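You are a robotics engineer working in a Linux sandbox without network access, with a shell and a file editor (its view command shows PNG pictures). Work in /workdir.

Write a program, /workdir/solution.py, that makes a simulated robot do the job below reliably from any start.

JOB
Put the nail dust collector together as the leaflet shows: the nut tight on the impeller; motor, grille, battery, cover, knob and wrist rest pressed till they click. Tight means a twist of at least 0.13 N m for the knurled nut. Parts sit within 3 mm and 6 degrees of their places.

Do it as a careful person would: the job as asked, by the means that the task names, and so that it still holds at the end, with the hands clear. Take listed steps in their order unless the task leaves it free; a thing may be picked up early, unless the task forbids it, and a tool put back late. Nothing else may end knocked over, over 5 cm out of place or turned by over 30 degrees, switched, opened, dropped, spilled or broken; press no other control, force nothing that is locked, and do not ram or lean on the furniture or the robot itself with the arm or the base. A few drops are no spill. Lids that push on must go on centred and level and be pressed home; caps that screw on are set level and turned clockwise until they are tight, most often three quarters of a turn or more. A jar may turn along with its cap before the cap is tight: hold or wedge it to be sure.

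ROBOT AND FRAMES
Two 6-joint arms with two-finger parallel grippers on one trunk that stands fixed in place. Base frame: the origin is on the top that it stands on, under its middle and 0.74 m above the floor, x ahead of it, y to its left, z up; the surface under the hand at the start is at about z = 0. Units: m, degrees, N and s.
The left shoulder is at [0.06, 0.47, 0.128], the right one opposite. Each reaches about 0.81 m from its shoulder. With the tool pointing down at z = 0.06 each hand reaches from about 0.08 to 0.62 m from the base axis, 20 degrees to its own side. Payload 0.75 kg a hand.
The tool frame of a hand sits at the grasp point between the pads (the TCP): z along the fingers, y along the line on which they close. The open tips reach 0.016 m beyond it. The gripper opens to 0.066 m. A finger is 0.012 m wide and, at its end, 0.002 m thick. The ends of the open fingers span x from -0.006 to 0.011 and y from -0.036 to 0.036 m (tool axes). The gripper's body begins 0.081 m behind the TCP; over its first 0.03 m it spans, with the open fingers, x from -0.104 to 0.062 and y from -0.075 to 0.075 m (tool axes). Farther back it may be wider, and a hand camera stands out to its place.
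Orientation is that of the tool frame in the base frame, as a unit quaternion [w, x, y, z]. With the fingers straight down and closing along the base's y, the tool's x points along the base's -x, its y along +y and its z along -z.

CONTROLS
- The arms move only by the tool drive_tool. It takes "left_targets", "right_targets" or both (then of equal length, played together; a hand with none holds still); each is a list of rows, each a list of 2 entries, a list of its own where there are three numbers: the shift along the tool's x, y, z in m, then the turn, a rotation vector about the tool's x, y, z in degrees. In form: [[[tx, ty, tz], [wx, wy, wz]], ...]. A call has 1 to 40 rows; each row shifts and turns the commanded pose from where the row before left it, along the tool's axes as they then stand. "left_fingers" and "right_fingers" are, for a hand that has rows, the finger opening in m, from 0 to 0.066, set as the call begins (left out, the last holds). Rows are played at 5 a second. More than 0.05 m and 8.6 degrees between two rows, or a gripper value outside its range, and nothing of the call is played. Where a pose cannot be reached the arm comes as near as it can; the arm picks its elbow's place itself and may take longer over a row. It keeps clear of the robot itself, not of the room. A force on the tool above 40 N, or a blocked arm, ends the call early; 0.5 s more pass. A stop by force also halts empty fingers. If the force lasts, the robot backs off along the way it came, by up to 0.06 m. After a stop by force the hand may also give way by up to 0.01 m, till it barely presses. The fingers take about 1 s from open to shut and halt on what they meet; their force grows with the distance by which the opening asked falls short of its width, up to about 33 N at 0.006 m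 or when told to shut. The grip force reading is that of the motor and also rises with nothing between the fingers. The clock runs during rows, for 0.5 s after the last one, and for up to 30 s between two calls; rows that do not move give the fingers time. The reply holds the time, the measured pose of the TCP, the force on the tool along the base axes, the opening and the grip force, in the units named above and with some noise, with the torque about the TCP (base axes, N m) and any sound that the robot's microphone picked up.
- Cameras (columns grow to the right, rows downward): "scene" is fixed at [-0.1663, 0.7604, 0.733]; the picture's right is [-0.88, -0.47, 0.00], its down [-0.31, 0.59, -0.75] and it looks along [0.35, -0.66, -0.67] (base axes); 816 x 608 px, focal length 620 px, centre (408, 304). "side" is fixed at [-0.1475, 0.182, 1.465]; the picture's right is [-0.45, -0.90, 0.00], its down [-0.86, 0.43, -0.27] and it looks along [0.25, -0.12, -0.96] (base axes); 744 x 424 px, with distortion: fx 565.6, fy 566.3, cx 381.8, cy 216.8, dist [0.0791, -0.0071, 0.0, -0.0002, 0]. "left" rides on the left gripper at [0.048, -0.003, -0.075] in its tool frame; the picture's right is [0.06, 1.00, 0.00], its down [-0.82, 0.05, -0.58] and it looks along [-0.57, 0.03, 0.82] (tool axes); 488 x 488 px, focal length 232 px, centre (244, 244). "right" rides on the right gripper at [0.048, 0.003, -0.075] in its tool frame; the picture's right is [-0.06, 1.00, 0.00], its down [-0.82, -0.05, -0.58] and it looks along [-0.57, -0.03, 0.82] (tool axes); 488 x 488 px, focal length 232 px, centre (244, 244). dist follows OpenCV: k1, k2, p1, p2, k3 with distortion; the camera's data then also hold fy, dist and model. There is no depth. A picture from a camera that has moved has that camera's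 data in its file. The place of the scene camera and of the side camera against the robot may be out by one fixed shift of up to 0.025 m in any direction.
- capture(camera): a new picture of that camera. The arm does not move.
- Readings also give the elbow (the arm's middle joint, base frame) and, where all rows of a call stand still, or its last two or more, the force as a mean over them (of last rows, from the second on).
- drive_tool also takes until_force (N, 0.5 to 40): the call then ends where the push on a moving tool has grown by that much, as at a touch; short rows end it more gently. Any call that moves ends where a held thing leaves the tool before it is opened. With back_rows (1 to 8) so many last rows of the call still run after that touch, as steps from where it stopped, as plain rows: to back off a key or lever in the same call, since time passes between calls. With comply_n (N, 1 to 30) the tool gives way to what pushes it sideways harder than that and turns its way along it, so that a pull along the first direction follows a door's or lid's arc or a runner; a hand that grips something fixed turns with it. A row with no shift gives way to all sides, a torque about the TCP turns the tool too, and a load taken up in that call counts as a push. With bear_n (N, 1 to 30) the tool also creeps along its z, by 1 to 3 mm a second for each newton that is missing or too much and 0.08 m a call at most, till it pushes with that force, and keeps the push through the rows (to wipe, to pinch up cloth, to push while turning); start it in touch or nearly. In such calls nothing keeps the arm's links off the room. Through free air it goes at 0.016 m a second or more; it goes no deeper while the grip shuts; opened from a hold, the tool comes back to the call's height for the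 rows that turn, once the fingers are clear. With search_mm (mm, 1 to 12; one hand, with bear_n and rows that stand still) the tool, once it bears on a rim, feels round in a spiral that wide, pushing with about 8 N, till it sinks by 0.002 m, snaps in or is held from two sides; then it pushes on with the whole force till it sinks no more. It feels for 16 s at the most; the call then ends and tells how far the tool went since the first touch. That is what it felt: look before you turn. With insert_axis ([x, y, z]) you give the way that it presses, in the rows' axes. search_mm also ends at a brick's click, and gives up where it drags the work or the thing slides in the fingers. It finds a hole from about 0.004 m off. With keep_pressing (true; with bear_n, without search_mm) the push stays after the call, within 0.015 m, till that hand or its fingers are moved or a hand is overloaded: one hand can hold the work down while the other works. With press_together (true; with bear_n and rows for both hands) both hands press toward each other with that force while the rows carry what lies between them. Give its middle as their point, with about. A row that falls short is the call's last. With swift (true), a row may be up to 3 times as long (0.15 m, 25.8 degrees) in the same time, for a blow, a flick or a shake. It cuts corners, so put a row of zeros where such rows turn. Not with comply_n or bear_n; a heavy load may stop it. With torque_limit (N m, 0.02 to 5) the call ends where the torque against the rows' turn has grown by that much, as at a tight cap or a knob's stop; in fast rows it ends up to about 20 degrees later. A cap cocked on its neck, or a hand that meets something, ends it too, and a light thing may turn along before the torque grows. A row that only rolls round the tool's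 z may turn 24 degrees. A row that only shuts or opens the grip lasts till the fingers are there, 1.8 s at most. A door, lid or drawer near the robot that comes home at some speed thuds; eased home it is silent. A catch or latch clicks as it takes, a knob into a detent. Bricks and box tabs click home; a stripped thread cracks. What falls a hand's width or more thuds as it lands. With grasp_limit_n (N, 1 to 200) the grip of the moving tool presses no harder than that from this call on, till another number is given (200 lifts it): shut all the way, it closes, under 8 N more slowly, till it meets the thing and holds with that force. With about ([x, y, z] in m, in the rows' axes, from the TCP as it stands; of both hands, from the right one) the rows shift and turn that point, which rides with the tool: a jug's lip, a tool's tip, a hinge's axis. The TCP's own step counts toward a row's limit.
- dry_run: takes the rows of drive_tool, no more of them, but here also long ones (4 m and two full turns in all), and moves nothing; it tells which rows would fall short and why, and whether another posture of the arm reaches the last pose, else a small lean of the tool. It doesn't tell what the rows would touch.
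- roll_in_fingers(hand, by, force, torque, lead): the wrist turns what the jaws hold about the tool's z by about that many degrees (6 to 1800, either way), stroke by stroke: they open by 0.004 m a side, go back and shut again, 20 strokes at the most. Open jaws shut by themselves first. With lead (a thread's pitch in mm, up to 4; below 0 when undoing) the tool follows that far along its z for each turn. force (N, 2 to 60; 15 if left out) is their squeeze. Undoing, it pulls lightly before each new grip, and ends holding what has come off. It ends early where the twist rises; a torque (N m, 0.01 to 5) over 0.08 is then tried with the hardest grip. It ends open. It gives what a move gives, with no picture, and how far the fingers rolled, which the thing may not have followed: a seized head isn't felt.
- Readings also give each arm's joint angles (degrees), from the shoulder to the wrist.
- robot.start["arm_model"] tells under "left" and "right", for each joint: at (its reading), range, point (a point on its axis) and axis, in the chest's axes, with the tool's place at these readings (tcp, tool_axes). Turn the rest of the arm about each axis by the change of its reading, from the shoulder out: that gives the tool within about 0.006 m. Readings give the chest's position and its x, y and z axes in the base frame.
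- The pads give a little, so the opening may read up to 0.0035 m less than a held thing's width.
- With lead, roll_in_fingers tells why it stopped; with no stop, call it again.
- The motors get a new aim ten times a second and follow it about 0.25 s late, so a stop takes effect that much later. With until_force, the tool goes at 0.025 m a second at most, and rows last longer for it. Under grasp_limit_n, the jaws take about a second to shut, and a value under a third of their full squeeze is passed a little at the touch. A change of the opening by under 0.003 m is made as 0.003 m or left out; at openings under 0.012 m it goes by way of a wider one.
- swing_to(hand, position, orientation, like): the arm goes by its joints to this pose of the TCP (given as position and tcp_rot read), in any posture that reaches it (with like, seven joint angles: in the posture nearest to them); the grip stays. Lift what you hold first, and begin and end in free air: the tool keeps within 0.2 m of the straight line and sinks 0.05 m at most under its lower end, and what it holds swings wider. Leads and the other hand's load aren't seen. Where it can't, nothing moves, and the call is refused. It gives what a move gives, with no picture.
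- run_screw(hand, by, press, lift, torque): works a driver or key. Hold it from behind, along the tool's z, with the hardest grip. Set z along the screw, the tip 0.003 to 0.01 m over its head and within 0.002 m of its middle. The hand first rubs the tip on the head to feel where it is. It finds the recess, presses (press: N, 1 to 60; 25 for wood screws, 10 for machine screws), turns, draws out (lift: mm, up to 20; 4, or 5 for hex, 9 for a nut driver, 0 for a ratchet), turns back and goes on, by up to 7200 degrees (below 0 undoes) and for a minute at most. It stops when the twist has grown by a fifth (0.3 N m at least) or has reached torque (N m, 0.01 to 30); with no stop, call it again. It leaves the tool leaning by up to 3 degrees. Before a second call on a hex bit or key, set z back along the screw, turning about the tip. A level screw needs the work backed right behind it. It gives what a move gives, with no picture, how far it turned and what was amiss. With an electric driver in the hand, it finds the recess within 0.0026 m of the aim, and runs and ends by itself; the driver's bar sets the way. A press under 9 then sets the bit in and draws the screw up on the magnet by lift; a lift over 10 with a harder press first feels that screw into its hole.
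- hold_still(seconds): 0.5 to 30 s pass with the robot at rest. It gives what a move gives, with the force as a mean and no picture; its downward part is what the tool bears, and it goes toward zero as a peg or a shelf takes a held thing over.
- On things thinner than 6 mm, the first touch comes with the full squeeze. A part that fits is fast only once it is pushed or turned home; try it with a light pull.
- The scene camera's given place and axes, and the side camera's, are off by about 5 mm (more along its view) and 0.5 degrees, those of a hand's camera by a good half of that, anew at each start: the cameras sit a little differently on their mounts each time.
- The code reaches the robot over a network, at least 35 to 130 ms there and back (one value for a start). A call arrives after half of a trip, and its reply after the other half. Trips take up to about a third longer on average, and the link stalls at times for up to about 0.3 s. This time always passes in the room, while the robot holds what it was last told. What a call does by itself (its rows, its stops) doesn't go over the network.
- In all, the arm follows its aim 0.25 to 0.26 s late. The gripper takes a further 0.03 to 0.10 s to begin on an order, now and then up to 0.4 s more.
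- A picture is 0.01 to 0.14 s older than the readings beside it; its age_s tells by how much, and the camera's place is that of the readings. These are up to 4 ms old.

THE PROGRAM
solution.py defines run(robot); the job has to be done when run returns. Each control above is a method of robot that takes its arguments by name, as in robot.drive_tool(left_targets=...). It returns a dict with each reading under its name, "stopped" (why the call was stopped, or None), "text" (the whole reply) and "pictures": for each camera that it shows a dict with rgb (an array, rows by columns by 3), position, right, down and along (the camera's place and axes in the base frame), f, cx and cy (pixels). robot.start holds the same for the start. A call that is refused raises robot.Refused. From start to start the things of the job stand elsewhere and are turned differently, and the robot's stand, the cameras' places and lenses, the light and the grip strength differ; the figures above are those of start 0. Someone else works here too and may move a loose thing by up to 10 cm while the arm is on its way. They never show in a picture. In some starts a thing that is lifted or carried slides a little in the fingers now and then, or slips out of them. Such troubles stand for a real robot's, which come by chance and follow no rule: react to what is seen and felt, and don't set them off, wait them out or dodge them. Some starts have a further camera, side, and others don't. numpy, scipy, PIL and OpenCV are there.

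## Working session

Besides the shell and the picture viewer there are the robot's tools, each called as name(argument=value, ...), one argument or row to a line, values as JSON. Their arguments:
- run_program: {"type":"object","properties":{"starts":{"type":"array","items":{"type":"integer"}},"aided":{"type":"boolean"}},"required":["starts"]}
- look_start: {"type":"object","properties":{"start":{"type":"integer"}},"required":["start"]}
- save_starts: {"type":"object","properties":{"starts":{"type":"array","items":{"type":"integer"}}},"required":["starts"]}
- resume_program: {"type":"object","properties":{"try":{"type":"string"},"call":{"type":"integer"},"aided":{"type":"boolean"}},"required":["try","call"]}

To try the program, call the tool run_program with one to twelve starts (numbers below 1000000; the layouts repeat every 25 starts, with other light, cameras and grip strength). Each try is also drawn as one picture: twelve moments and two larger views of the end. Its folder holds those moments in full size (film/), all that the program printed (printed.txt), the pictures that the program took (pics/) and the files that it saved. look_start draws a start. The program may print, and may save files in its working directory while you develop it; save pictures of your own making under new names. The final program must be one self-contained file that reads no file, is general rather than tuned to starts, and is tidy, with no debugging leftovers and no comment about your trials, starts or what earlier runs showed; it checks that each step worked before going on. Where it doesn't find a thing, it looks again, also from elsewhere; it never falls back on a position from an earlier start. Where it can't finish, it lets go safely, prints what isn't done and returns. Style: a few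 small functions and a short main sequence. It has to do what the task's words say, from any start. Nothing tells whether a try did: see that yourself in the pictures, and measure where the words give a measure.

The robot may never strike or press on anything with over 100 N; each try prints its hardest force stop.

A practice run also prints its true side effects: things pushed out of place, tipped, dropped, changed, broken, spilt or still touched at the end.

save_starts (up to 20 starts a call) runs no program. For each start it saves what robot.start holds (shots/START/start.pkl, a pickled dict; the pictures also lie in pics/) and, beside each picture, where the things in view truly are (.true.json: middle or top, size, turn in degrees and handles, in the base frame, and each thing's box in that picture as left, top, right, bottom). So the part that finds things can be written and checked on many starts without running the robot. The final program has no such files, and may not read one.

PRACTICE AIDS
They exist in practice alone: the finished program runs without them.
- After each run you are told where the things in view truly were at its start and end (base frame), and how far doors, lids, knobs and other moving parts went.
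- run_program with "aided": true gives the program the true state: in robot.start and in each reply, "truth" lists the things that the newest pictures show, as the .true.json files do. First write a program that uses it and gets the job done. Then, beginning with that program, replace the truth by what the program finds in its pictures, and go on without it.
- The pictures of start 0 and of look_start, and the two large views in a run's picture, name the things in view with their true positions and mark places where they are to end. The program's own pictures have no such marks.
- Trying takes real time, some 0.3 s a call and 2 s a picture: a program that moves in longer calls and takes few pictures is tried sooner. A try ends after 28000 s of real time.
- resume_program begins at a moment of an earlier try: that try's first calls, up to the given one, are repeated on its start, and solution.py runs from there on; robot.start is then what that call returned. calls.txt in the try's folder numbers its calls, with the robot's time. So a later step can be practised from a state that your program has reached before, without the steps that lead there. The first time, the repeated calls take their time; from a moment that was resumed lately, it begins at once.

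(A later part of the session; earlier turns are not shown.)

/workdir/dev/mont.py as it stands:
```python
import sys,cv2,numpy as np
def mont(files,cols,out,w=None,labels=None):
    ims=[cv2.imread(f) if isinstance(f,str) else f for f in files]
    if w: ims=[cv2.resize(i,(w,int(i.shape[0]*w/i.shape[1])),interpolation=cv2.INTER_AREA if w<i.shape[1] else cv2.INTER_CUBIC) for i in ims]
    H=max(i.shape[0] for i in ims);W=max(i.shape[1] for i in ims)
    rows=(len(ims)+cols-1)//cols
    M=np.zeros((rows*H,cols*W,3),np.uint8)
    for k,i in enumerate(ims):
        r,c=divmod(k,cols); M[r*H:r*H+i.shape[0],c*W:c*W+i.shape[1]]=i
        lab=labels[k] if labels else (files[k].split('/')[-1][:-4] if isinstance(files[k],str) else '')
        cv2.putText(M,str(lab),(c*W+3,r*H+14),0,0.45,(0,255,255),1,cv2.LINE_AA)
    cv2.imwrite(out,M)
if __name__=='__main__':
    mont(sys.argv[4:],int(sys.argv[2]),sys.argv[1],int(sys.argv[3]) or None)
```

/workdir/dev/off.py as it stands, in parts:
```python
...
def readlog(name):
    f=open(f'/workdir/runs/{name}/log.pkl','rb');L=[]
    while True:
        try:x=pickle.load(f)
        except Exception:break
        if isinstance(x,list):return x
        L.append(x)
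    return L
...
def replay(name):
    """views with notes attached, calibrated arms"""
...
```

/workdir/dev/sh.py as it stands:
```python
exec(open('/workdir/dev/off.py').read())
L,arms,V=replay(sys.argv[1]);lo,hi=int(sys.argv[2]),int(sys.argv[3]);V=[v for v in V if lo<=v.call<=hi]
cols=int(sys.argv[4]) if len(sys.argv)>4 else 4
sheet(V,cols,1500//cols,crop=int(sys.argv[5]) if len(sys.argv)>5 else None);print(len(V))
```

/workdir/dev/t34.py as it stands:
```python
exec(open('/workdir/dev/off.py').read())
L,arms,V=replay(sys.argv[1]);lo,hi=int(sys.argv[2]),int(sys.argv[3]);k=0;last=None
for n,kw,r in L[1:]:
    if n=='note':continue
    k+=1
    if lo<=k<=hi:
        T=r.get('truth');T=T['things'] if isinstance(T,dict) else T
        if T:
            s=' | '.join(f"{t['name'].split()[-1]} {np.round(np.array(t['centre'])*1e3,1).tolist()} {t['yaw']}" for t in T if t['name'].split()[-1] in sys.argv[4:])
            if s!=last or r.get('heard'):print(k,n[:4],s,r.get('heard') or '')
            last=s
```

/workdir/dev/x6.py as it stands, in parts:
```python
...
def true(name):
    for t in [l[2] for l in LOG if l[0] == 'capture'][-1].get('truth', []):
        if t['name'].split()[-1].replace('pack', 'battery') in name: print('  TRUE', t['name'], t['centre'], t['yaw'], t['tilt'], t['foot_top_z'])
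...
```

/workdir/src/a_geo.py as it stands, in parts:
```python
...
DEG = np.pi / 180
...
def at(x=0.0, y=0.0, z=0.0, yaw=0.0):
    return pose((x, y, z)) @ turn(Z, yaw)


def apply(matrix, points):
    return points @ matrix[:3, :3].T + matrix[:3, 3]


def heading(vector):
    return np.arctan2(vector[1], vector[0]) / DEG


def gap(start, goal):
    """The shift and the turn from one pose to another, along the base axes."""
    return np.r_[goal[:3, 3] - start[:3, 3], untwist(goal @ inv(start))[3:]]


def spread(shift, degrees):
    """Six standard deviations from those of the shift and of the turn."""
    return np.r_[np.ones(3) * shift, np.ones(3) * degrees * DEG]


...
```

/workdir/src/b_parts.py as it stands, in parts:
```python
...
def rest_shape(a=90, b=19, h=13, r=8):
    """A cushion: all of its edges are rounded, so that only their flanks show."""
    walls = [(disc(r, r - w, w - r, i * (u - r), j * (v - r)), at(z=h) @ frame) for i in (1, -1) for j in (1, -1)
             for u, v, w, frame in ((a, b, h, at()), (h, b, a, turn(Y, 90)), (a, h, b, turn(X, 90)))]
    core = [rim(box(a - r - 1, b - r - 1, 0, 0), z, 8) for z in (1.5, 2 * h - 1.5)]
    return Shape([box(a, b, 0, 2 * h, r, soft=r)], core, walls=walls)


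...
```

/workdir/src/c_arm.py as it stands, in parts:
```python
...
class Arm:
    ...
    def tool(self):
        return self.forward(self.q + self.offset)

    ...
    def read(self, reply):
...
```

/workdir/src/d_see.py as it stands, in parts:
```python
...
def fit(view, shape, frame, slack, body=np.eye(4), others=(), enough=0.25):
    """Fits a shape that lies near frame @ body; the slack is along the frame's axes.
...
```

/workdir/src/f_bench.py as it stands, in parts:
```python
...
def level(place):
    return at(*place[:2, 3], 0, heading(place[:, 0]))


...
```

```bash
cd /workdir; cat > dev/t52.py <<'EOF'
exec(open('/workdir/dev/off.py').read())
for run in sys.argv[1:]:
    L=readlog(run);last={}
    for n,kw,r in L:
        if n=='note':continue
        T=r.get('truth');T=T['things'] if isinstance(T,dict) else T
        if T:
            d={t['name'].split()[-1]:t for t in T}
            if 'housing' in d:
                h=d['housing'];H=at(*np.array(h['centre'][:2])*1e3,0,h['yaw']+90)
                for k,t in d.items():last[k]=(apply(inv(H),np.array(t['centre'])*1e3).round(1),t['yaw']-h['yaw'])
    print(run,*[f"{k} {last[k][0]}" for k in('motor','filter','grille','pack','cover','knob','rest')])
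EOF
python dev/t52.py 022_start{4,5,7,9,11,3} 021_start{3,4}; python dev/t34.py 022_start4 470 520 rest housing;  python dev/t34.py 022_start11 530 589 rest housing; python dev/t34.py 022_start9 475 531 rest housing
```

```text
022_start4 motor [-20.5  30.4  26. ] filter [-20.5  29.4  61. ] grille [-20.5  30.4  72. ] pack [ -2.2 -71.   61. ] cover [ -2.2 -71.   78. ] knob [-69.2 -70.8  78. ] rest [71.  -0.2 83. ]
022_start5 motor [-20.  30.  26.] filter [-21.  31.  61.] grille [-20.  30.  72.] pack [ -2. -71.  62.] cover [ -2. -71.  78.] knob [-69. -71.  78.] rest [71.  0. 83.]
022_start7 motor [-20.  30.  26.] filter [-20.  29.  61.] grille [-20.  30.  72.] pack [ -1. -71.  61.] cover [ -2. -71.  78.] knob [-69. -71.  78.] rest [71.  0. 83.]
022_start9 motor [-20.5  29.4  26. ] filter [-20.5  29.4  61. ] grille [-20.5  29.4  72. ] pack [ -2.2 -71.   61. ] cover [ -2.2 -71.   78. ] knob [-69.2 -70.8  78. ] rest [71.  -0.2 83. ]
022_start11 motor [-20.  30.  26.] filter [-20.  30.  61.] grille [-20.  30.  72.] pack [ -3. -71.  61.] cover [ -3. -71.  78.] knob [-70. -71.  78.] rest [71. -1. 83.]
022_start3 motor [-20.5  29.4  26. ] filter [-20.5  29.4  61. ] grille [-20.5  29.4  72. ] pack [ -1.2 -71.   62. ] cover [ -2.2 -71.   78. ] knob [-69.3 -71.8  78. ] rest [71.  -0.2 83. ]
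021_start3 motor [-20.  30.  26.] filter [-20.  30.  61.] grille [-20.  30.  72.] pack [ -2. -71.  61.] cover [ -1. -71.  78.] knob [-68. -71.  78.] rest [71.  0. 83.]
021_start4 motor [-21.  30.  26.] filter [-20.  29.  61.] grille [-21.  30.  72.] pack [ -2. -71.  61.] cover [ -2. -71.  78.] knob [-69. -72.  78.] rest [71.  0. 83.]
470 driv rest [373.0, -241.0, 114.0] -174.0 | housing [159.0, 49.0, 41.0] -89.0 
472 driv rest [235.0, 50.0, 121.0] -89.0 | housing [159.0, 49.0, 41.0] -89.0 
474 driv rest [230.0, 49.0, 105.0] -89.0 | housing [159.0, 49.0, 41.0] -89.0 
476 driv rest [233.0, 48.0, 100.0] -89.0 | housing [159.0, 49.0, 41.0] -89.0 
477 driv rest [231.0, 46.0, 100.0] -89.0 | housing [159.0, 49.0, 41.0] -89.0 
478 driv rest [231.0, 48.0, 100.0] -89.0 | housing [159.0, 49.0, 41.0] -89.0 
480 driv rest [231.0, 47.0, 94.0] -89.0 | housing [159.0, 49.0, 41.0] -89.0 
482 driv rest [230.0, 46.0, 95.0] -89.0 | housing [159.0, 49.0, 41.0] -89.0 
484 driv rest [231.0, 44.0, 95.0] -89.0 | housing [159.0, 49.0, 41.0] -89.0 
485 driv rest [232.0, 47.0, 101.0] -89.0 | housing [159.0, 49.0, 41.0] -89.0 
486 driv rest [231.0, 47.0, 100.0] -89.0 | housing [159.0, 49.0, 41.0] -89.0 
488 driv rest [231.0, 47.0, 94.0] -89.0 | housing [159.0, 49.0, 41.0] -89.0 
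490 driv rest [231.0, 46.0, 95.0] -89.0 | housing [159.0, 49.0, 41.0] -89.0 
492 driv rest [231.0, 47.0, 99.0] -89.0 | housing [159.0, 49.0, 41.0] -89.0 
493 driv rest [230.0, 45.0, 98.0] -89.0 | housing [159.0, 49.0, 41.0] -89.0 
494 driv rest [230.0, 46.0, 98.0] -89.0 | housing [159.0, 49.0, 41.0] -89.0 
496 driv rest [230.0, 47.0, 94.0] -89.0 | housing [159.0, 49.0, 41.0] -89.0 
498 driv rest [230.0, 46.0, 94.0] -89.0 | housing [159.0, 49.0, 41.0] -89.0 
500 driv rest [231.0, 48.0, 98.0] -89.0 | housing [159.0, 49.0, 41.0] -89.0 
503 driv rest [231.0, 48.0, 94.0] -89.0 | housing [159.0, 49.0, 41.0] -89.0 
505 driv rest [231.0, 48.0, 95.0] -89.0 | housing [159.0, 49.0, 41.0] -89.0 
506 driv rest [231.0, 46.0, 99.0] -89.0 | housing [159.0, 49.0, 41.0] -89.0 
507 driv rest [231.0, 47.0, 101.0] -89.0 | housing [159.0, 49.0, 41.0] -89.0 
508 driv rest [232.0, 46.0, 100.0] -89.0 | housing [159.0, 49.0, 41.0] -89.0 
509 driv rest [232.0, 47.0, 100.0] -89.0 | housing [159.0, 49.0, 41.0] -89.0 
510 driv rest [231.0, 47.0, 100.0] -89.0 | housing [159.0, 49.0, 41.0] -89.0 
511 driv rest [230.0, 50.0, 84.0] -89.0 | housing [159.0, 49.0, 41.0] -89.0 
512 driv rest [229.0, 50.0, 85.0] -89.0 | housing [159.0, 49.0, 41.0] -89.0 
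513 driv rest [230.0, 50.0, 83.0] -89.0 | housing [159.0, 49.0, 41.0] -89.0 snap
518 driv rest [230.0, 50.0, 83.0] -89.0 
530 driv rest [286.0, -1.0, 107.0] 89.0 | housing [211.0, 2.0, 41.0] -90.0 
531 driv rest [285.0, -3.0, 107.0] 89.0 | housing [211.0, 2.0, 41.0] -90.0 
533 driv rest [283.0, -2.0, 100.0] 90.0 | housing [211.0, 2.0, 41.0] -90.0 
534 driv rest [284.0, -4.0, 99.0] 90.0 | housing [211.0, 2.0, 41.0] -90.0 
535 driv rest [284.0, -3.0, 98.0] 90.0 | housing [211.0, 2.0, 41.0] -90.0 
537 driv rest [283.0, -4.0, 94.0] 90.0 | housing [211.0, 2.0, 41.0] -90.0 
539 driv rest [282.0, -4.0, 94.0] 90.0 | housing [211.0, 2.0, 41.0] -90.0 
540 capt rest [282.0, -4.0, 95.0] 90.0 | housing [211.0, 2.0, 41.0] -90.0 
541 driv rest [282.0, -4.0, 96.0] 89.0 | housing [211.0, 2.0, 41.0] -90.0 
542 driv rest [284.0, -3.0, 100.0] 90.0 | housing [211.0, 2.0, 41.0] -90.0 
543 driv rest [284.0, -2.0, 101.0] 89.0 | housing [211.0, 2.0, 41.0] -90.0 
544 driv rest [284.0, 0.0, 100.0] 89.0 | housing [211.0, 2.0, 41.0] -90.0 
545 driv rest [284.0, -1.0, 98.0] 90.0 | housing [211.0, 2.0, 41.0] -90.0 
546 driv rest [283.0, -4.0, 97.0] 89.0 | housing [211.0, 2.0, 41.0] -90.0 
547 driv rest [285.0, -2.0, 98.0] 89.0 | housing [211.0, 2.0, 41.0] -90.0 
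548 driv rest [283.0, -2.0, 98.0] 89.0 | housing [211.0, 2.0, 41.0] -90.0 
549 driv rest [284.0, -4.0, 98.0] 89.0 | housing [211.0, 2.0, 41.0] -90.0 
550 driv rest [284.0, -2.0, 97.0] 89.0 | housing [211.0, 2.0, 41.0] -90.0 
551 driv rest [284.0, -3.0, 97.0] 89.0 | housing [211.0, 2.0, 41.0] -90.0 
552 driv rest [284.0, -3.0, 98.0] 90.0 | housing [211.0, 2.0, 41.0] -90.0 
554 driv rest [284.0, -2.0, 94.0] 90.0 | housing [211.0, 2.0, 41.0] -90.0 
556 driv rest [283.0, -3.0, 94.0] 90.0 | housing [211.0, 2.0, 41.0] -90.0 
558 driv rest [284.0, 0.0, 98.0] 89.0 | housing [211.0, 2.0, 41.0] -90.0 
559 driv rest [282.0, -2.0, 97.0] 90.0 | housing [211.0, 2.0, 41.0] -90.0 
560 driv rest [284.0, -2.0, 99.0] 89.0 | housing [211.0, 2.0, 41.0] -90.0 
561 driv rest [283.0, -4.0, 99.0] 89.0 | housing [211.0, 2.0, 41.0] -90.0 
562 driv rest [284.0, -3.0, 99.0] 89.0 | housing [211.0, 2.0, 41.0] -90.0 
564 driv rest [284.0, -2.0, 99.0] 89.0 | housing [211.0, 2.0, 41.0] -90.0 
566 driv rest [284.0, -1.0, 94.0] 89.0 | housing [211.0, 2.0, 41.0] -90.0 
568 driv rest [284.0, -1.0, 97.0] 89.0 | housing [211.0, 2.0, 41.0] -90.0 
570 driv rest [283.0, -2.0, 95.0] 89.0 | housing [211.0, 2.0, 41.0] -90.0 
571 capt rest [283.0, -2.0, 94.0] 89.0 | housing [211.0, 2.0, 41.0] -90.0 
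572 driv rest [283.0, -1.0, 100.0] 89.0 | housing [211.0, 2.0, 41.0] -90.0 
573 driv rest [283.0, -1.0, 94.0] 89.0 | housing [211.0, 2.0, 41.0] -90.0 
575 driv rest [282.0, -2.0, 94.0] 89.0 | housing [211.0, 2.0, 41.0] -90.0 
576 driv rest [285.0, -2.0, 99.0] 90.0 | housing [211.0, 2.0, 41.0] -90.0 
577 driv rest [284.0, -3.0, 98.0] 89.0 | housing [211.0, 2.0, 41.0] -90.0 
578 driv rest [284.0, -2.0, 98.0] 89.0 | housing [211.0, 2.0, 41.0] -90.0 
579 driv rest [284.0, -4.0, 98.0] 89.0 | housing [211.0, 2.0, 41.0] -90.0 
580 driv rest [283.0, -3.0, 97.0] 89.0 | housing [211.0, 2.0, 41.0] -90.0 
581 driv rest [284.0, -3.0, 97.0] 89.0 | housing [211.0, 2.0, 41.0] -90.0 
582 driv rest [282.0, 1.0, 84.0] 90.0 | housing [211.0, 2.0, 41.0] -90.0 
583 driv rest [282.0, 1.0, 85.0] 90.0 | housing [211.0, 2.0, 41.0] -90.0 
584 driv rest [282.0, 1.0, 83.0] 90.0 | housing [211.0, 2.0, 41.0] -90.0 snap
589 driv rest [282.0, 1.0, 83.0] 90.0 
475 driv rest [381.0, -2.0, 100.0] -89.0 | housing [309.0, -1.0, 41.0] -89.0 
476 driv rest [381.0, -1.0, 100.0] -89.0 | housing [309.0, -1.0, 41.0] -89.0 
477 driv rest [380.0, -3.0, 99.0] -89.0 | housing [309.0, -1.0, 41.0] -89.0 
478 driv rest [380.0, -2.0, 100.0] -89.0 | housing [309.0, -1.0, 41.0] -89.0 
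480 driv rest [381.0, -2.0, 101.0] -89.0 | housing [309.0, -1.0, 41.0] -89.0 
482 driv rest [382.0, -2.0, 94.0] -89.0 | housing [309.0, -1.0, 41.0] -89.0 
484 driv rest [382.0, -1.0, 94.0] -89.0 | housing [309.0, -1.0, 41.0] -89.0 
486 driv rest [382.0, -2.0, 99.0] -89.0 | housing [309.0, -1.0, 41.0] -89.0 
487 driv rest [381.0, -3.0, 98.0] -89.0 | housing [309.0, -1.0, 41.0] -89.0 
489 driv rest [381.0, -3.0, 94.0] -89.0 | housing [309.0, -1.0, 41.0] -89.0 
491 driv rest [380.0, -3.0, 94.0] -89.0 | housing [309.0, -1.0, 41.0] -89.0 
493 driv rest [380.0, -2.0, 99.0] -89.0 | housing [309.0, -1.0, 41.0] -89.0 
495 driv rest [380.0, -2.0, 94.0] -89.0 | housing [309.0, -1.0, 41.0] -89.0 
497 driv rest [380.0, -3.0, 94.0] -89.0 | housing [309.0, -1.0, 41.0] -89.0 
499 driv rest [379.0, -3.0, 95.0] -89.0 | housing [309.0, -1.0, 41.0] -89.0 
500 driv rest [380.0, -4.0, 95.0] -89.0 | housing [309.0, -1.0, 41.0] -89.0 
501 driv rest [381.0, -3.0, 95.0] -89.0 | housing [309.0, -1.0, 41.0] -89.0 
502 driv rest [381.0, -3.0, 96.0] -89.0 | housing [309.0, -1.0, 41.0] -89.0 
503 driv rest [380.0, -3.0, 96.0] -89.0 | housing [309.0, -1.0, 41.0] -89.0 
504 driv rest [381.0, -3.0, 97.0] -89.0 | housing [309.0, -1.0, 41.0] -89.0 
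505 driv rest [381.0, -2.0, 98.0] -89.0 | housing [309.0, -1.0, 41.0] -89.0 
506 driv rest [380.0, -2.0, 94.0] -89.0 | housing [309.0, -1.0, 41.0] -89.0 
507 driv rest [381.0, -3.0, 95.0] -89.0 | housing [309.0, -1.0, 41.0] -89.0 
508 driv rest [381.0, -3.0, 94.0] -89.0 | housing [309.0, -1.0, 41.0] -89.0 
510 driv rest [381.0, -4.0, 95.0] -89.0 | housing [309.0, -1.0, 41.0] -89.0 
512 driv rest [380.0, -4.0, 97.0] -89.0 | housing [309.0, -1.0, 41.0] -89.0 
513 driv rest [382.0, -3.0, 101.0] -89.0 | housing [309.0, -1.0, 41.0] -89.0 
514 driv rest [381.0, -3.0, 100.0] -89.0 | housing [309.0, -1.0, 41.0] -89.0 
515 driv rest [380.0, -4.0, 94.0] -89.0 | housing [309.0, -1.0, 41.0] -89.0 
518 driv rest [380.0, -2.0, 96.0] -89.0 | housing [309.0, -1.0, 41.0] -89.0 
519 driv rest [381.0, -4.0, 96.0] -89.0 | housing [309.0, -1.0, 41.0] -89.0 
520 driv rest [380.0, -4.0, 96.0] -89.0 | housing [309.0, -1.0, 41.0] -89.0 
521 driv rest [382.0, -3.0, 98.0] -89.0 | housing [309.0, -1.0, 41.0] -89.0 
522 driv rest [381.0, -3.0, 98.0] -89.0 | housing [309.0, -1.0, 41.0] -89.0 
523 driv rest [380.0, -1.0, 84.0] -90.0 | housing [309.0, -1.0, 41.0] -89.0 
524 driv rest [380.0, -1.0, 84.0] -89.0 | housing [309.0, -1.0, 41.0] -89.0 
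525 driv rest [380.0, 0.0, 84.0] -89.0 | housing [309.0, -1.0, 41.0] -89.0 
526 driv rest [380.0, 0.0, 83.0] -89.0 | housing [309.0, -1.0, 41.0] -89.0 snap
531 driv rest [380.0, 0.0, 83.0] -89.0 
```

```bash
cd /workdir; cat > dev/t53.py <<'EOF'
exec(open('/workdir/dev/off.py').read())
for run in sys.argv[1:]:
    L,arms,V=replay(run);print(run)
    for v in V:
        if v.name!='rest':continue
        T=v.truth;T=T['things'] if isinstance(T,dict) else T
        d={t['name'].split()[-1]:t for t in T};n=v.notes
        if 'rest' not in d:continue
        P=n['measure']['place'] if 'measure' in n else v.tool@n['load']['grip'] if 'load' in n else None
        if P is None:continue
        c=apply(P,13*Z);R=at(yaw=heading(v.tool[:,0]))[:3,:3]
        s=f"{v.call} {'meas' if 'measure' in n else 'load'} m{n.get('measure',n.get('load'))['match']:.2f} est-true(tool x,y,z) {(R.T@(c-np.array(d['rest']['centre'])*1e3)).round(1)} in tool {apply(inv(v.tool),c).round(1)} hx {heading(v.tool[:,0]):.0f}"
        if 'housing' in n and 'housing' in d:s+=f" H est-true {(R.T@(apply(n['housing']['place'],41*Z)-np.array(d['housing']['centre'])*1e3)).round(1)} shown {n['housing']['shown']}"
        if 'hidden' in n:s+=' hidden'
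        print(s)
print(d['rest'])
EOF
python dev/t53.py 022_start4 022_start9 022_start5 022_start3 | cut -c1-200; python dev/sh.py 022_start4 460 482 3
```

```text
022_start4
462 meas m0.96 est-true(tool x,y,z) [-3.7  0.8  0.6] in tool [-2.8 -5.7 96. ] hx -173
464 meas m0.93 est-true(tool x,y,z) [-2.8  1.3  1.5] in tool [ 2.1 -0.9 37.4] hx -174
467 meas m0.87 est-true(tool x,y,z) [-2.5  1.4  1.7] in tool [ 1.3 -0.9  8.7] hx -174
469 load m0.89 est-true(tool x,y,z) [-2.   0.7  1.7] in tool [ 1.6 -0.   8.1] hx -174
471 load m0.65 est-true(tool x,y,z) [-2.4  0.1  1.4] in tool [ 1.5 -0.1  8.5] hx -174
473 load m0.84 est-true(tool x,y,z) [0.1 1.6 0.3] in tool [ 0.  -0.   8.7] hx -89 hidden
475 load m0.86 est-true(tool x,y,z) [-0.5  2.6  0.2] in tool [-0.8  0.   9.1] hx -90 hidden
479 load m0.89 est-true(tool x,y,z) [-0.7  1.9 -0.1] in tool [-1.2  0.   9.2] hx -89 hidden
481 load m0.89 est-true(tool x,y,z) [-1.4  1.8 -0.3] in tool [-1.6  0.   9.4] hx -89 hidden
483 load m0.89 est-true(tool x,y,z) [-1.6  2.5 -0.6] in tool [-1.6  0.   9.4] hx -89 hidden
487 load m0.89 est-true(tool x,y,z) [-1.2  1.9  0.6] in tool [-1.6  0.   9.4] hx -89 hidden
489 load m0.88 est-true(tool x,y,z) [-1.4  2.  -0.1] in tool [-1.6  0.   9.4] hx -89 hidden
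491 load m0.90 est-true(tool x,y,z) [-1.   1.5 -0.6] in tool [-1.5  0.   9.4] hx -89 hidden
495 load m0.89 est-true(tool x,y,z) [-1.7  2.4  0.1] in tool [-1.6  0.   9.4] hx -89 hidden
497 load m0.89 est-true(tool x,y,z) [-0.9  2.6 -0.1] in tool [-1.5  0.   9.4] hx -89 hidden
499 load m0.88 est-true(tool x,y,z) [-1.4  2.2  0. ] in tool [-1.5  0.   9.4] hx -89 hidden
502 load m0.88 est-true(tool x,y,z) [-1.9  2.3  0.1] in tool [-1.6  0.   9.5] hx -89 hidden
504 load m0.88 est-true(tool x,y,z) [-1.5  2.  -0.2] in tool [-1.7  0.   9.5] hx -89 hidden
022_start9
459 meas m0.98 est-true(tool x,y,z) [-1.  -1.6  0.2] in tool [ 5.2 -1.2 99.8] hx -99
461 meas m0.97 est-true(tool x,y,z) [-0.2 -1.5  0.7] in tool [ 4.3  0.4 36.7] hx -99
465 meas m0.92 est-true(tool x,y,z) [ 0.2 -1.8  1. ] in tool [ 3.2 -0.5  9.6] hx -99
467 load m0.96 est-true(tool x,y,z) [ 0.4 -1.9  1. ] in tool [ 3.8 -0.   9.3] hx -99
469 load m0.84 est-true(tool x,y,z) [-0.5 -1.7  0.2] in tool [4.3 0.  9.5] hx -99
471 load m0.85 est-true(tool x,y,z) [-2.2 -1.  -0.3] in tool [ 2.9 -0.   9.6] hx -89 hidden
473 load m0.89 est-true(tool x,y,z) [-2.9 -0.8 -0.4] in tool [ 2.  0. 10.] hx -89 hidden
481 load m0.91 est-true(tool x,y,z) [-2.7 -1.2 -0.5] in tool [ 1.6  0.  10.1] hx -89 hidden
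483 load m0.84 est-true(tool x,y,z) [-3.8 -1.3 -0.6] in tool [ 1.3 -0.1 10.4] hx -89 hidden
485 load m0.81 est-true(tool x,y,z) [-3.4 -1.6  0.6] in tool [1.2 0.2 9.7] hx -89 hidden
488 load m0.89 est-true(tool x,y,z) [-3.1 -1.2  0. ] in tool [ 1.3  0.  10.2] hx -89 hidden
490 load m0.88 est-true(tool x,y,z) [-3.1 -1.6 -0. ] in tool [ 1.5  0.  10.2] hx -89 hidden
492 load m0.88 est-true(tool x,y,z) [-2.9 -0.9 -0.1] in tool [ 1.6  0.  10.1] hx -89 hidden
494 load m0.90 est-true(tool x,y,z) [-2.5 -1.1  0.4] in tool [ 1.5  0.  10.1] hx -89 hidden
496 load m0.90 est-true(tool x,y,z) [-2.6 -1.4 -0.1] in tool [ 1.6  0.  10.1] hx -89 hidden
498 load m0.90 est-true(tool x,y,z) [-2.9 -1.5  0.1] in tool [ 1.6  0.  10.1] hx -89 hidden
511 load m0.89 est-true(tool x,y,z) [-3.2 -1.9 -0.2] in tool [ 3.1 -0.  15. ] hx -89 hidden
516 load m0.88 est-true(tool x,y,z) [-3.1 -1.2 -0.3] in tool [ 3.  0. 15.] hx -89 hidden
022_start5
526 meas m0.97 est-true(tool x,y,z) [-0.8 -3.9 -2.5] in tool [ 6.2  3.8 97. ] hx -73
528 meas m0.95 est-true(tool x,y,z) [-1.1 -4.1 -2.4] in tool [ 1.7  1.1 39.5] hx -71
530 meas m0.91 est-true(tool x,y,z) [-0.9 -3.9 -2.1] in tool [2.1 0.2 8.8] hx -72
532 load m0.94 est-true(tool x,y,z) [-0.7 -3.6 -2.1] in tool [ 2.5 -0.   8.6] hx -72
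534 load m0.82 est-true(tool x,y,z) [-1.6 -3.2 -2.7] in tool [1.5 0.1 9.6] hx -72
536 load m0.87 est-true(tool x,y,z) [-1.7 -4.1 -1.5] in tool [0.1 0.1 9.6] hx -90 hidden
538 load m0.89 est-true(tool x,y,z) [-2.6 -4.  -1.5] in tool [-0.5  0.1  9.7] hx -90 hidden
543 load m0.91 est-true(tool x,y,z) [-2.7 -4.  -1. ] in tool [-0.7  0.1  9.8] hx -90 hidden
545 load m0.91 est-true(tool x,y,z) [-3.2 -3.8 -1.1] in tool [-0.7  0.1  9.9] hx -90 hidden
022_start3
443 meas m0.93 est-true(tool x,y,z) [ 8.6  6.8 -0.3] in tool [  3.9  -1.8 102.7] hx 166
445 meas m0.93 est-true(tool x,y,z) [10.3  6.9 -0.2] in tool [ 1.  -0.3 40. ] hx 167
449 meas m0.85 est-true(tool x,y,z) [10.6  7.  -0.5] in tool [-0.6  0.9 12.5] hx 167
451 load m0.86 est-true(tool x,y,z) [10.6  6.5 -0.3] in tool [-0.5 -0.1 12.3] hx 167
453 load m0.82 est-true(tool x,y,z) [10.4  6.2 -0.5] in tool [-0.7 -0.1 12.6] hx 168
455 load m0.88 est-true(tool x,y,z) [ 4.5 -7.9 -0.3] in tool [-1.5  0.  13.4] hx -89 hidden
458 load m0.88 est-true(tool x,y,z) [ 3.9 -7.4 -0.1] in tool [-2.1  0.  13.9] hx -89 hidden
465 load m0.94 est-true(tool x,y,z) [ 2.7 -7.2 -0.3] in tool [-2.4  0.  14.1] hx -89 hidden
467 load m0.90 est-true(tool x,y,z) [ 3.4 -7.2 -1. ] in tool [-2.3  0.  14.1] hx -89 hidden
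{'name': 'wrist rest', 'centre': [0.38, 0.099, 0.092], 'size': [0.18, 0.038, 0.026], 'yaw': -89.0, 'tilt': 1, 'foot_top_z': [0.078, 0.105]}
9
```

View /workdir/dev/m.png

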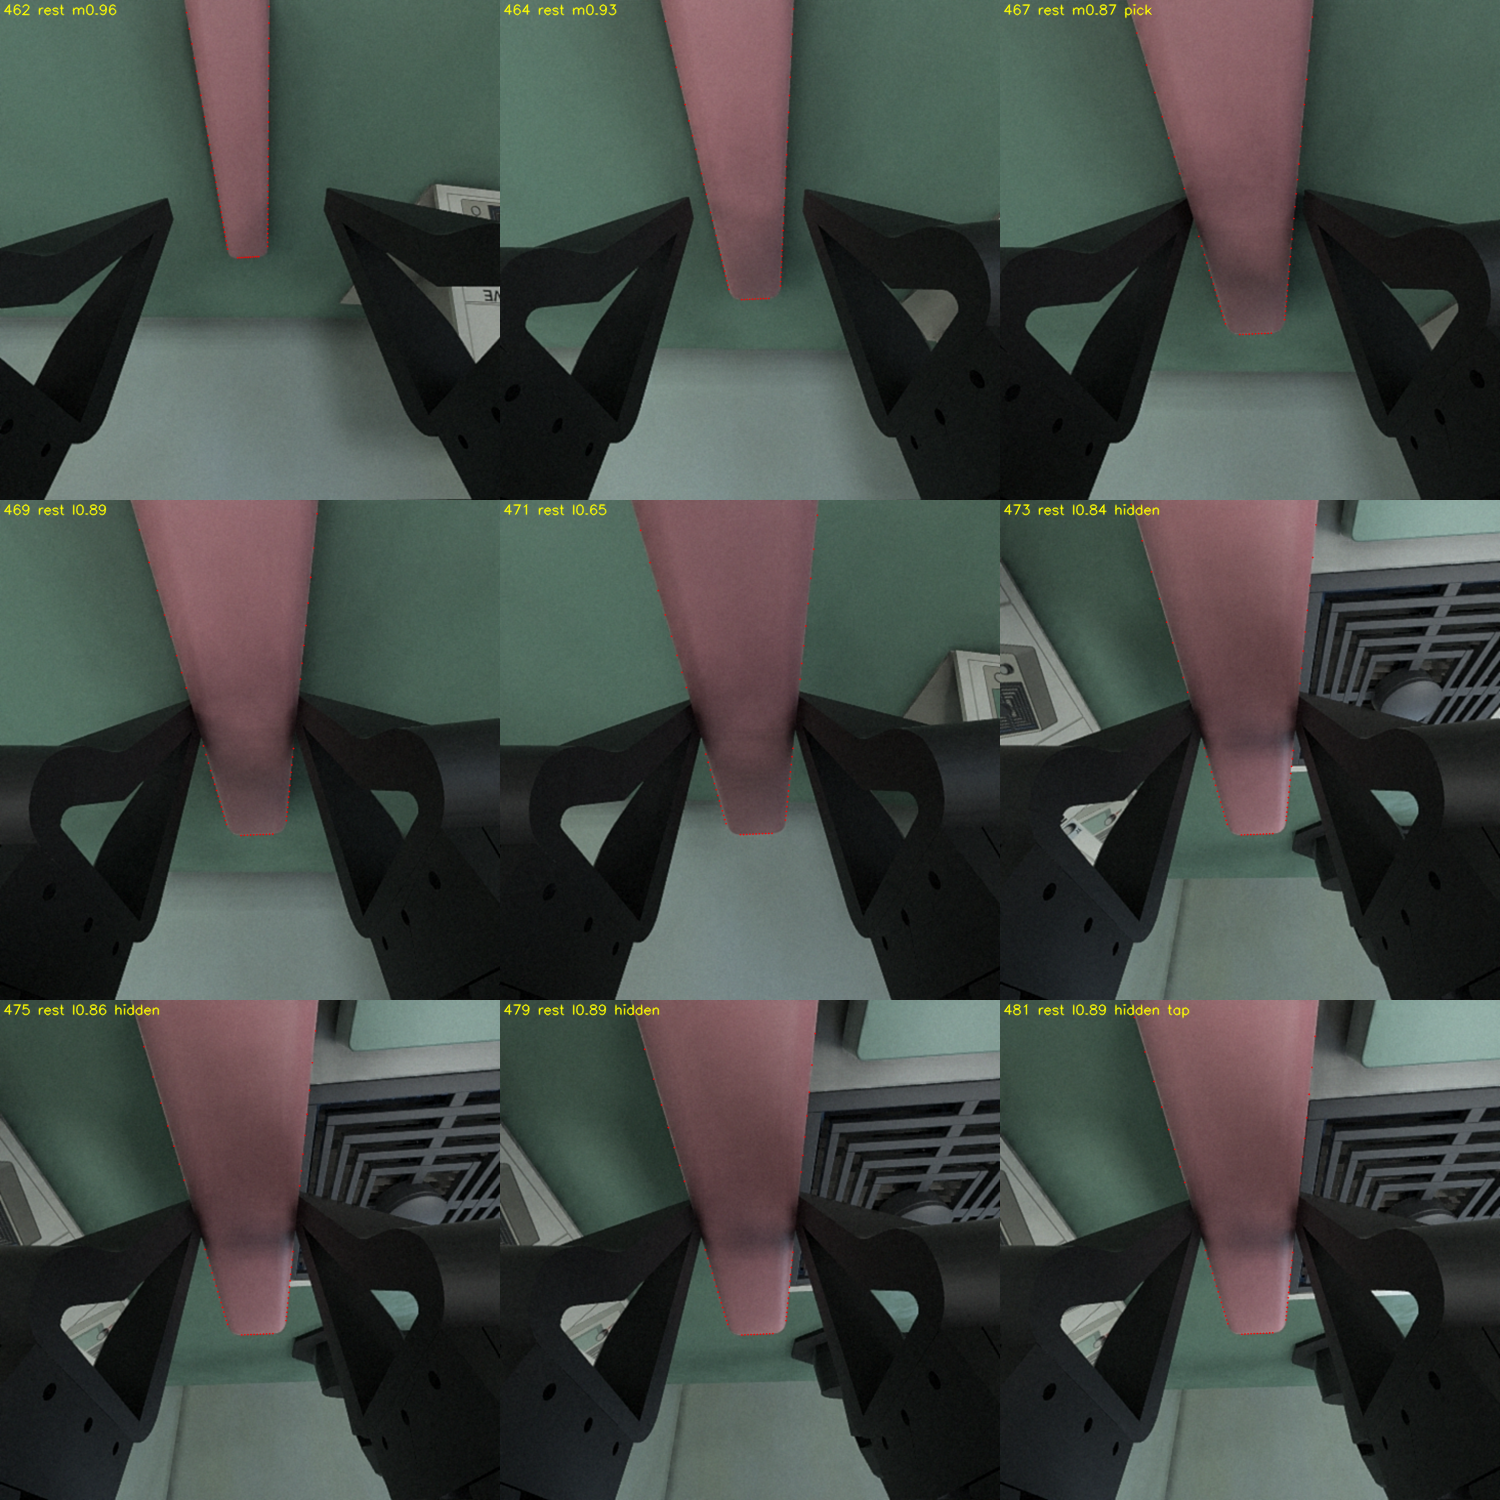

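```bash
cd /workdir; cat > dev/t54.py <<'EOF'
exec(open('/workdir/dev/off.py').read())
D=[]
for run in ['022_start%d'%n for n in(4,5,7,9,11,3)]:
    L,arms,V=replay(run);V=[v for v in V if v.name=='rest']
    pick=[v for v in V if 'pick' in v.notes][-1];loads=[v for v in V if 'load' in v.notes and 'hidden' in v.notes][:3]
    D.append((pick,loads));del L
for kw in [{},dict(r=7),dict(r=9),dict(r=10),dict(b=18.7),dict(b=18.4),dict(h=12.7)]:
    sh=rest_shape(**kw);out=[]
    for v,loads in D:
        P=v.notes['measure']['place']
        for _ in range(3):P,m0=fit(v,sh,at(z=P[2,3])@level(P),spread((1.5,1.5,.75),(.3,.3,1.5)))
        G0=G=inv(v.tool)@P
        for w in loads*2:
            frame=w.tool@at(2.5,0,12);pl,m=fit(w,sh,frame,spread((1.5,.4,1.5),(.6,1.5,1.5)),inv(frame)@w.tool@G);G=inv(w.tool)@pl
        g=gap(G0,G);out.append([g[0],g[2],g[4]/DEG,P[2,3],m0,m,G[0,3]])
    out=np.array(out);print(kw,'dx dz pitch ztable m0 m x',out.mean(0).round(2),out.std(0).round(2))
EOF
python dev/t54.py
```

```text
{} dx dz pitch ztable m0 m x [-2.69  0.76  0.59  0.43  0.89  0.9   2.38] [0.52 0.72 0.12 1.32 0.03 0.02 1.57]
{'r': 7} dx dz pitch ztable m0 m x [-2.92  0.89  0.61 -0.4   0.89  0.9   1.16] [0.53 0.91 0.11 1.29 0.02 0.02 1.23]
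{'r': 9} dx dz pitch ztable m0 m x [-2.49  0.6   0.59  1.25  0.89  0.9   3.57] [0.67 0.51 0.14 1.34 0.02 0.02 2.04]
{'r': 10} dx dz pitch ztable m0 m x [-1.87  0.16  0.59  2.1   0.87  0.89  4.72] [1.86 0.74 0.13 1.36 0.06 0.02 2.47]
{'b': 18.7} dx dz pitch ztable m0 m x [-2.46  0.61  0.57  1.46  0.89  0.89  4.67] [0.6  0.54 0.13 1.44 0.02 0.02 1.6 ]
{'b': 18.4} dx dz pitch ztable m0 m x [-1.92  0.22  0.58  2.46  0.87  0.9   6.9 ] [1.42 0.5  0.14 1.58 0.05 0.02 1.58]
{'h': 12.7} dx dz pitch ztable m0 m x [-2.69  0.75  0.59  1.03  0.89  0.9   2.25] [0.52 0.71 0.12 1.32 0.03 0.02 1.48]
```

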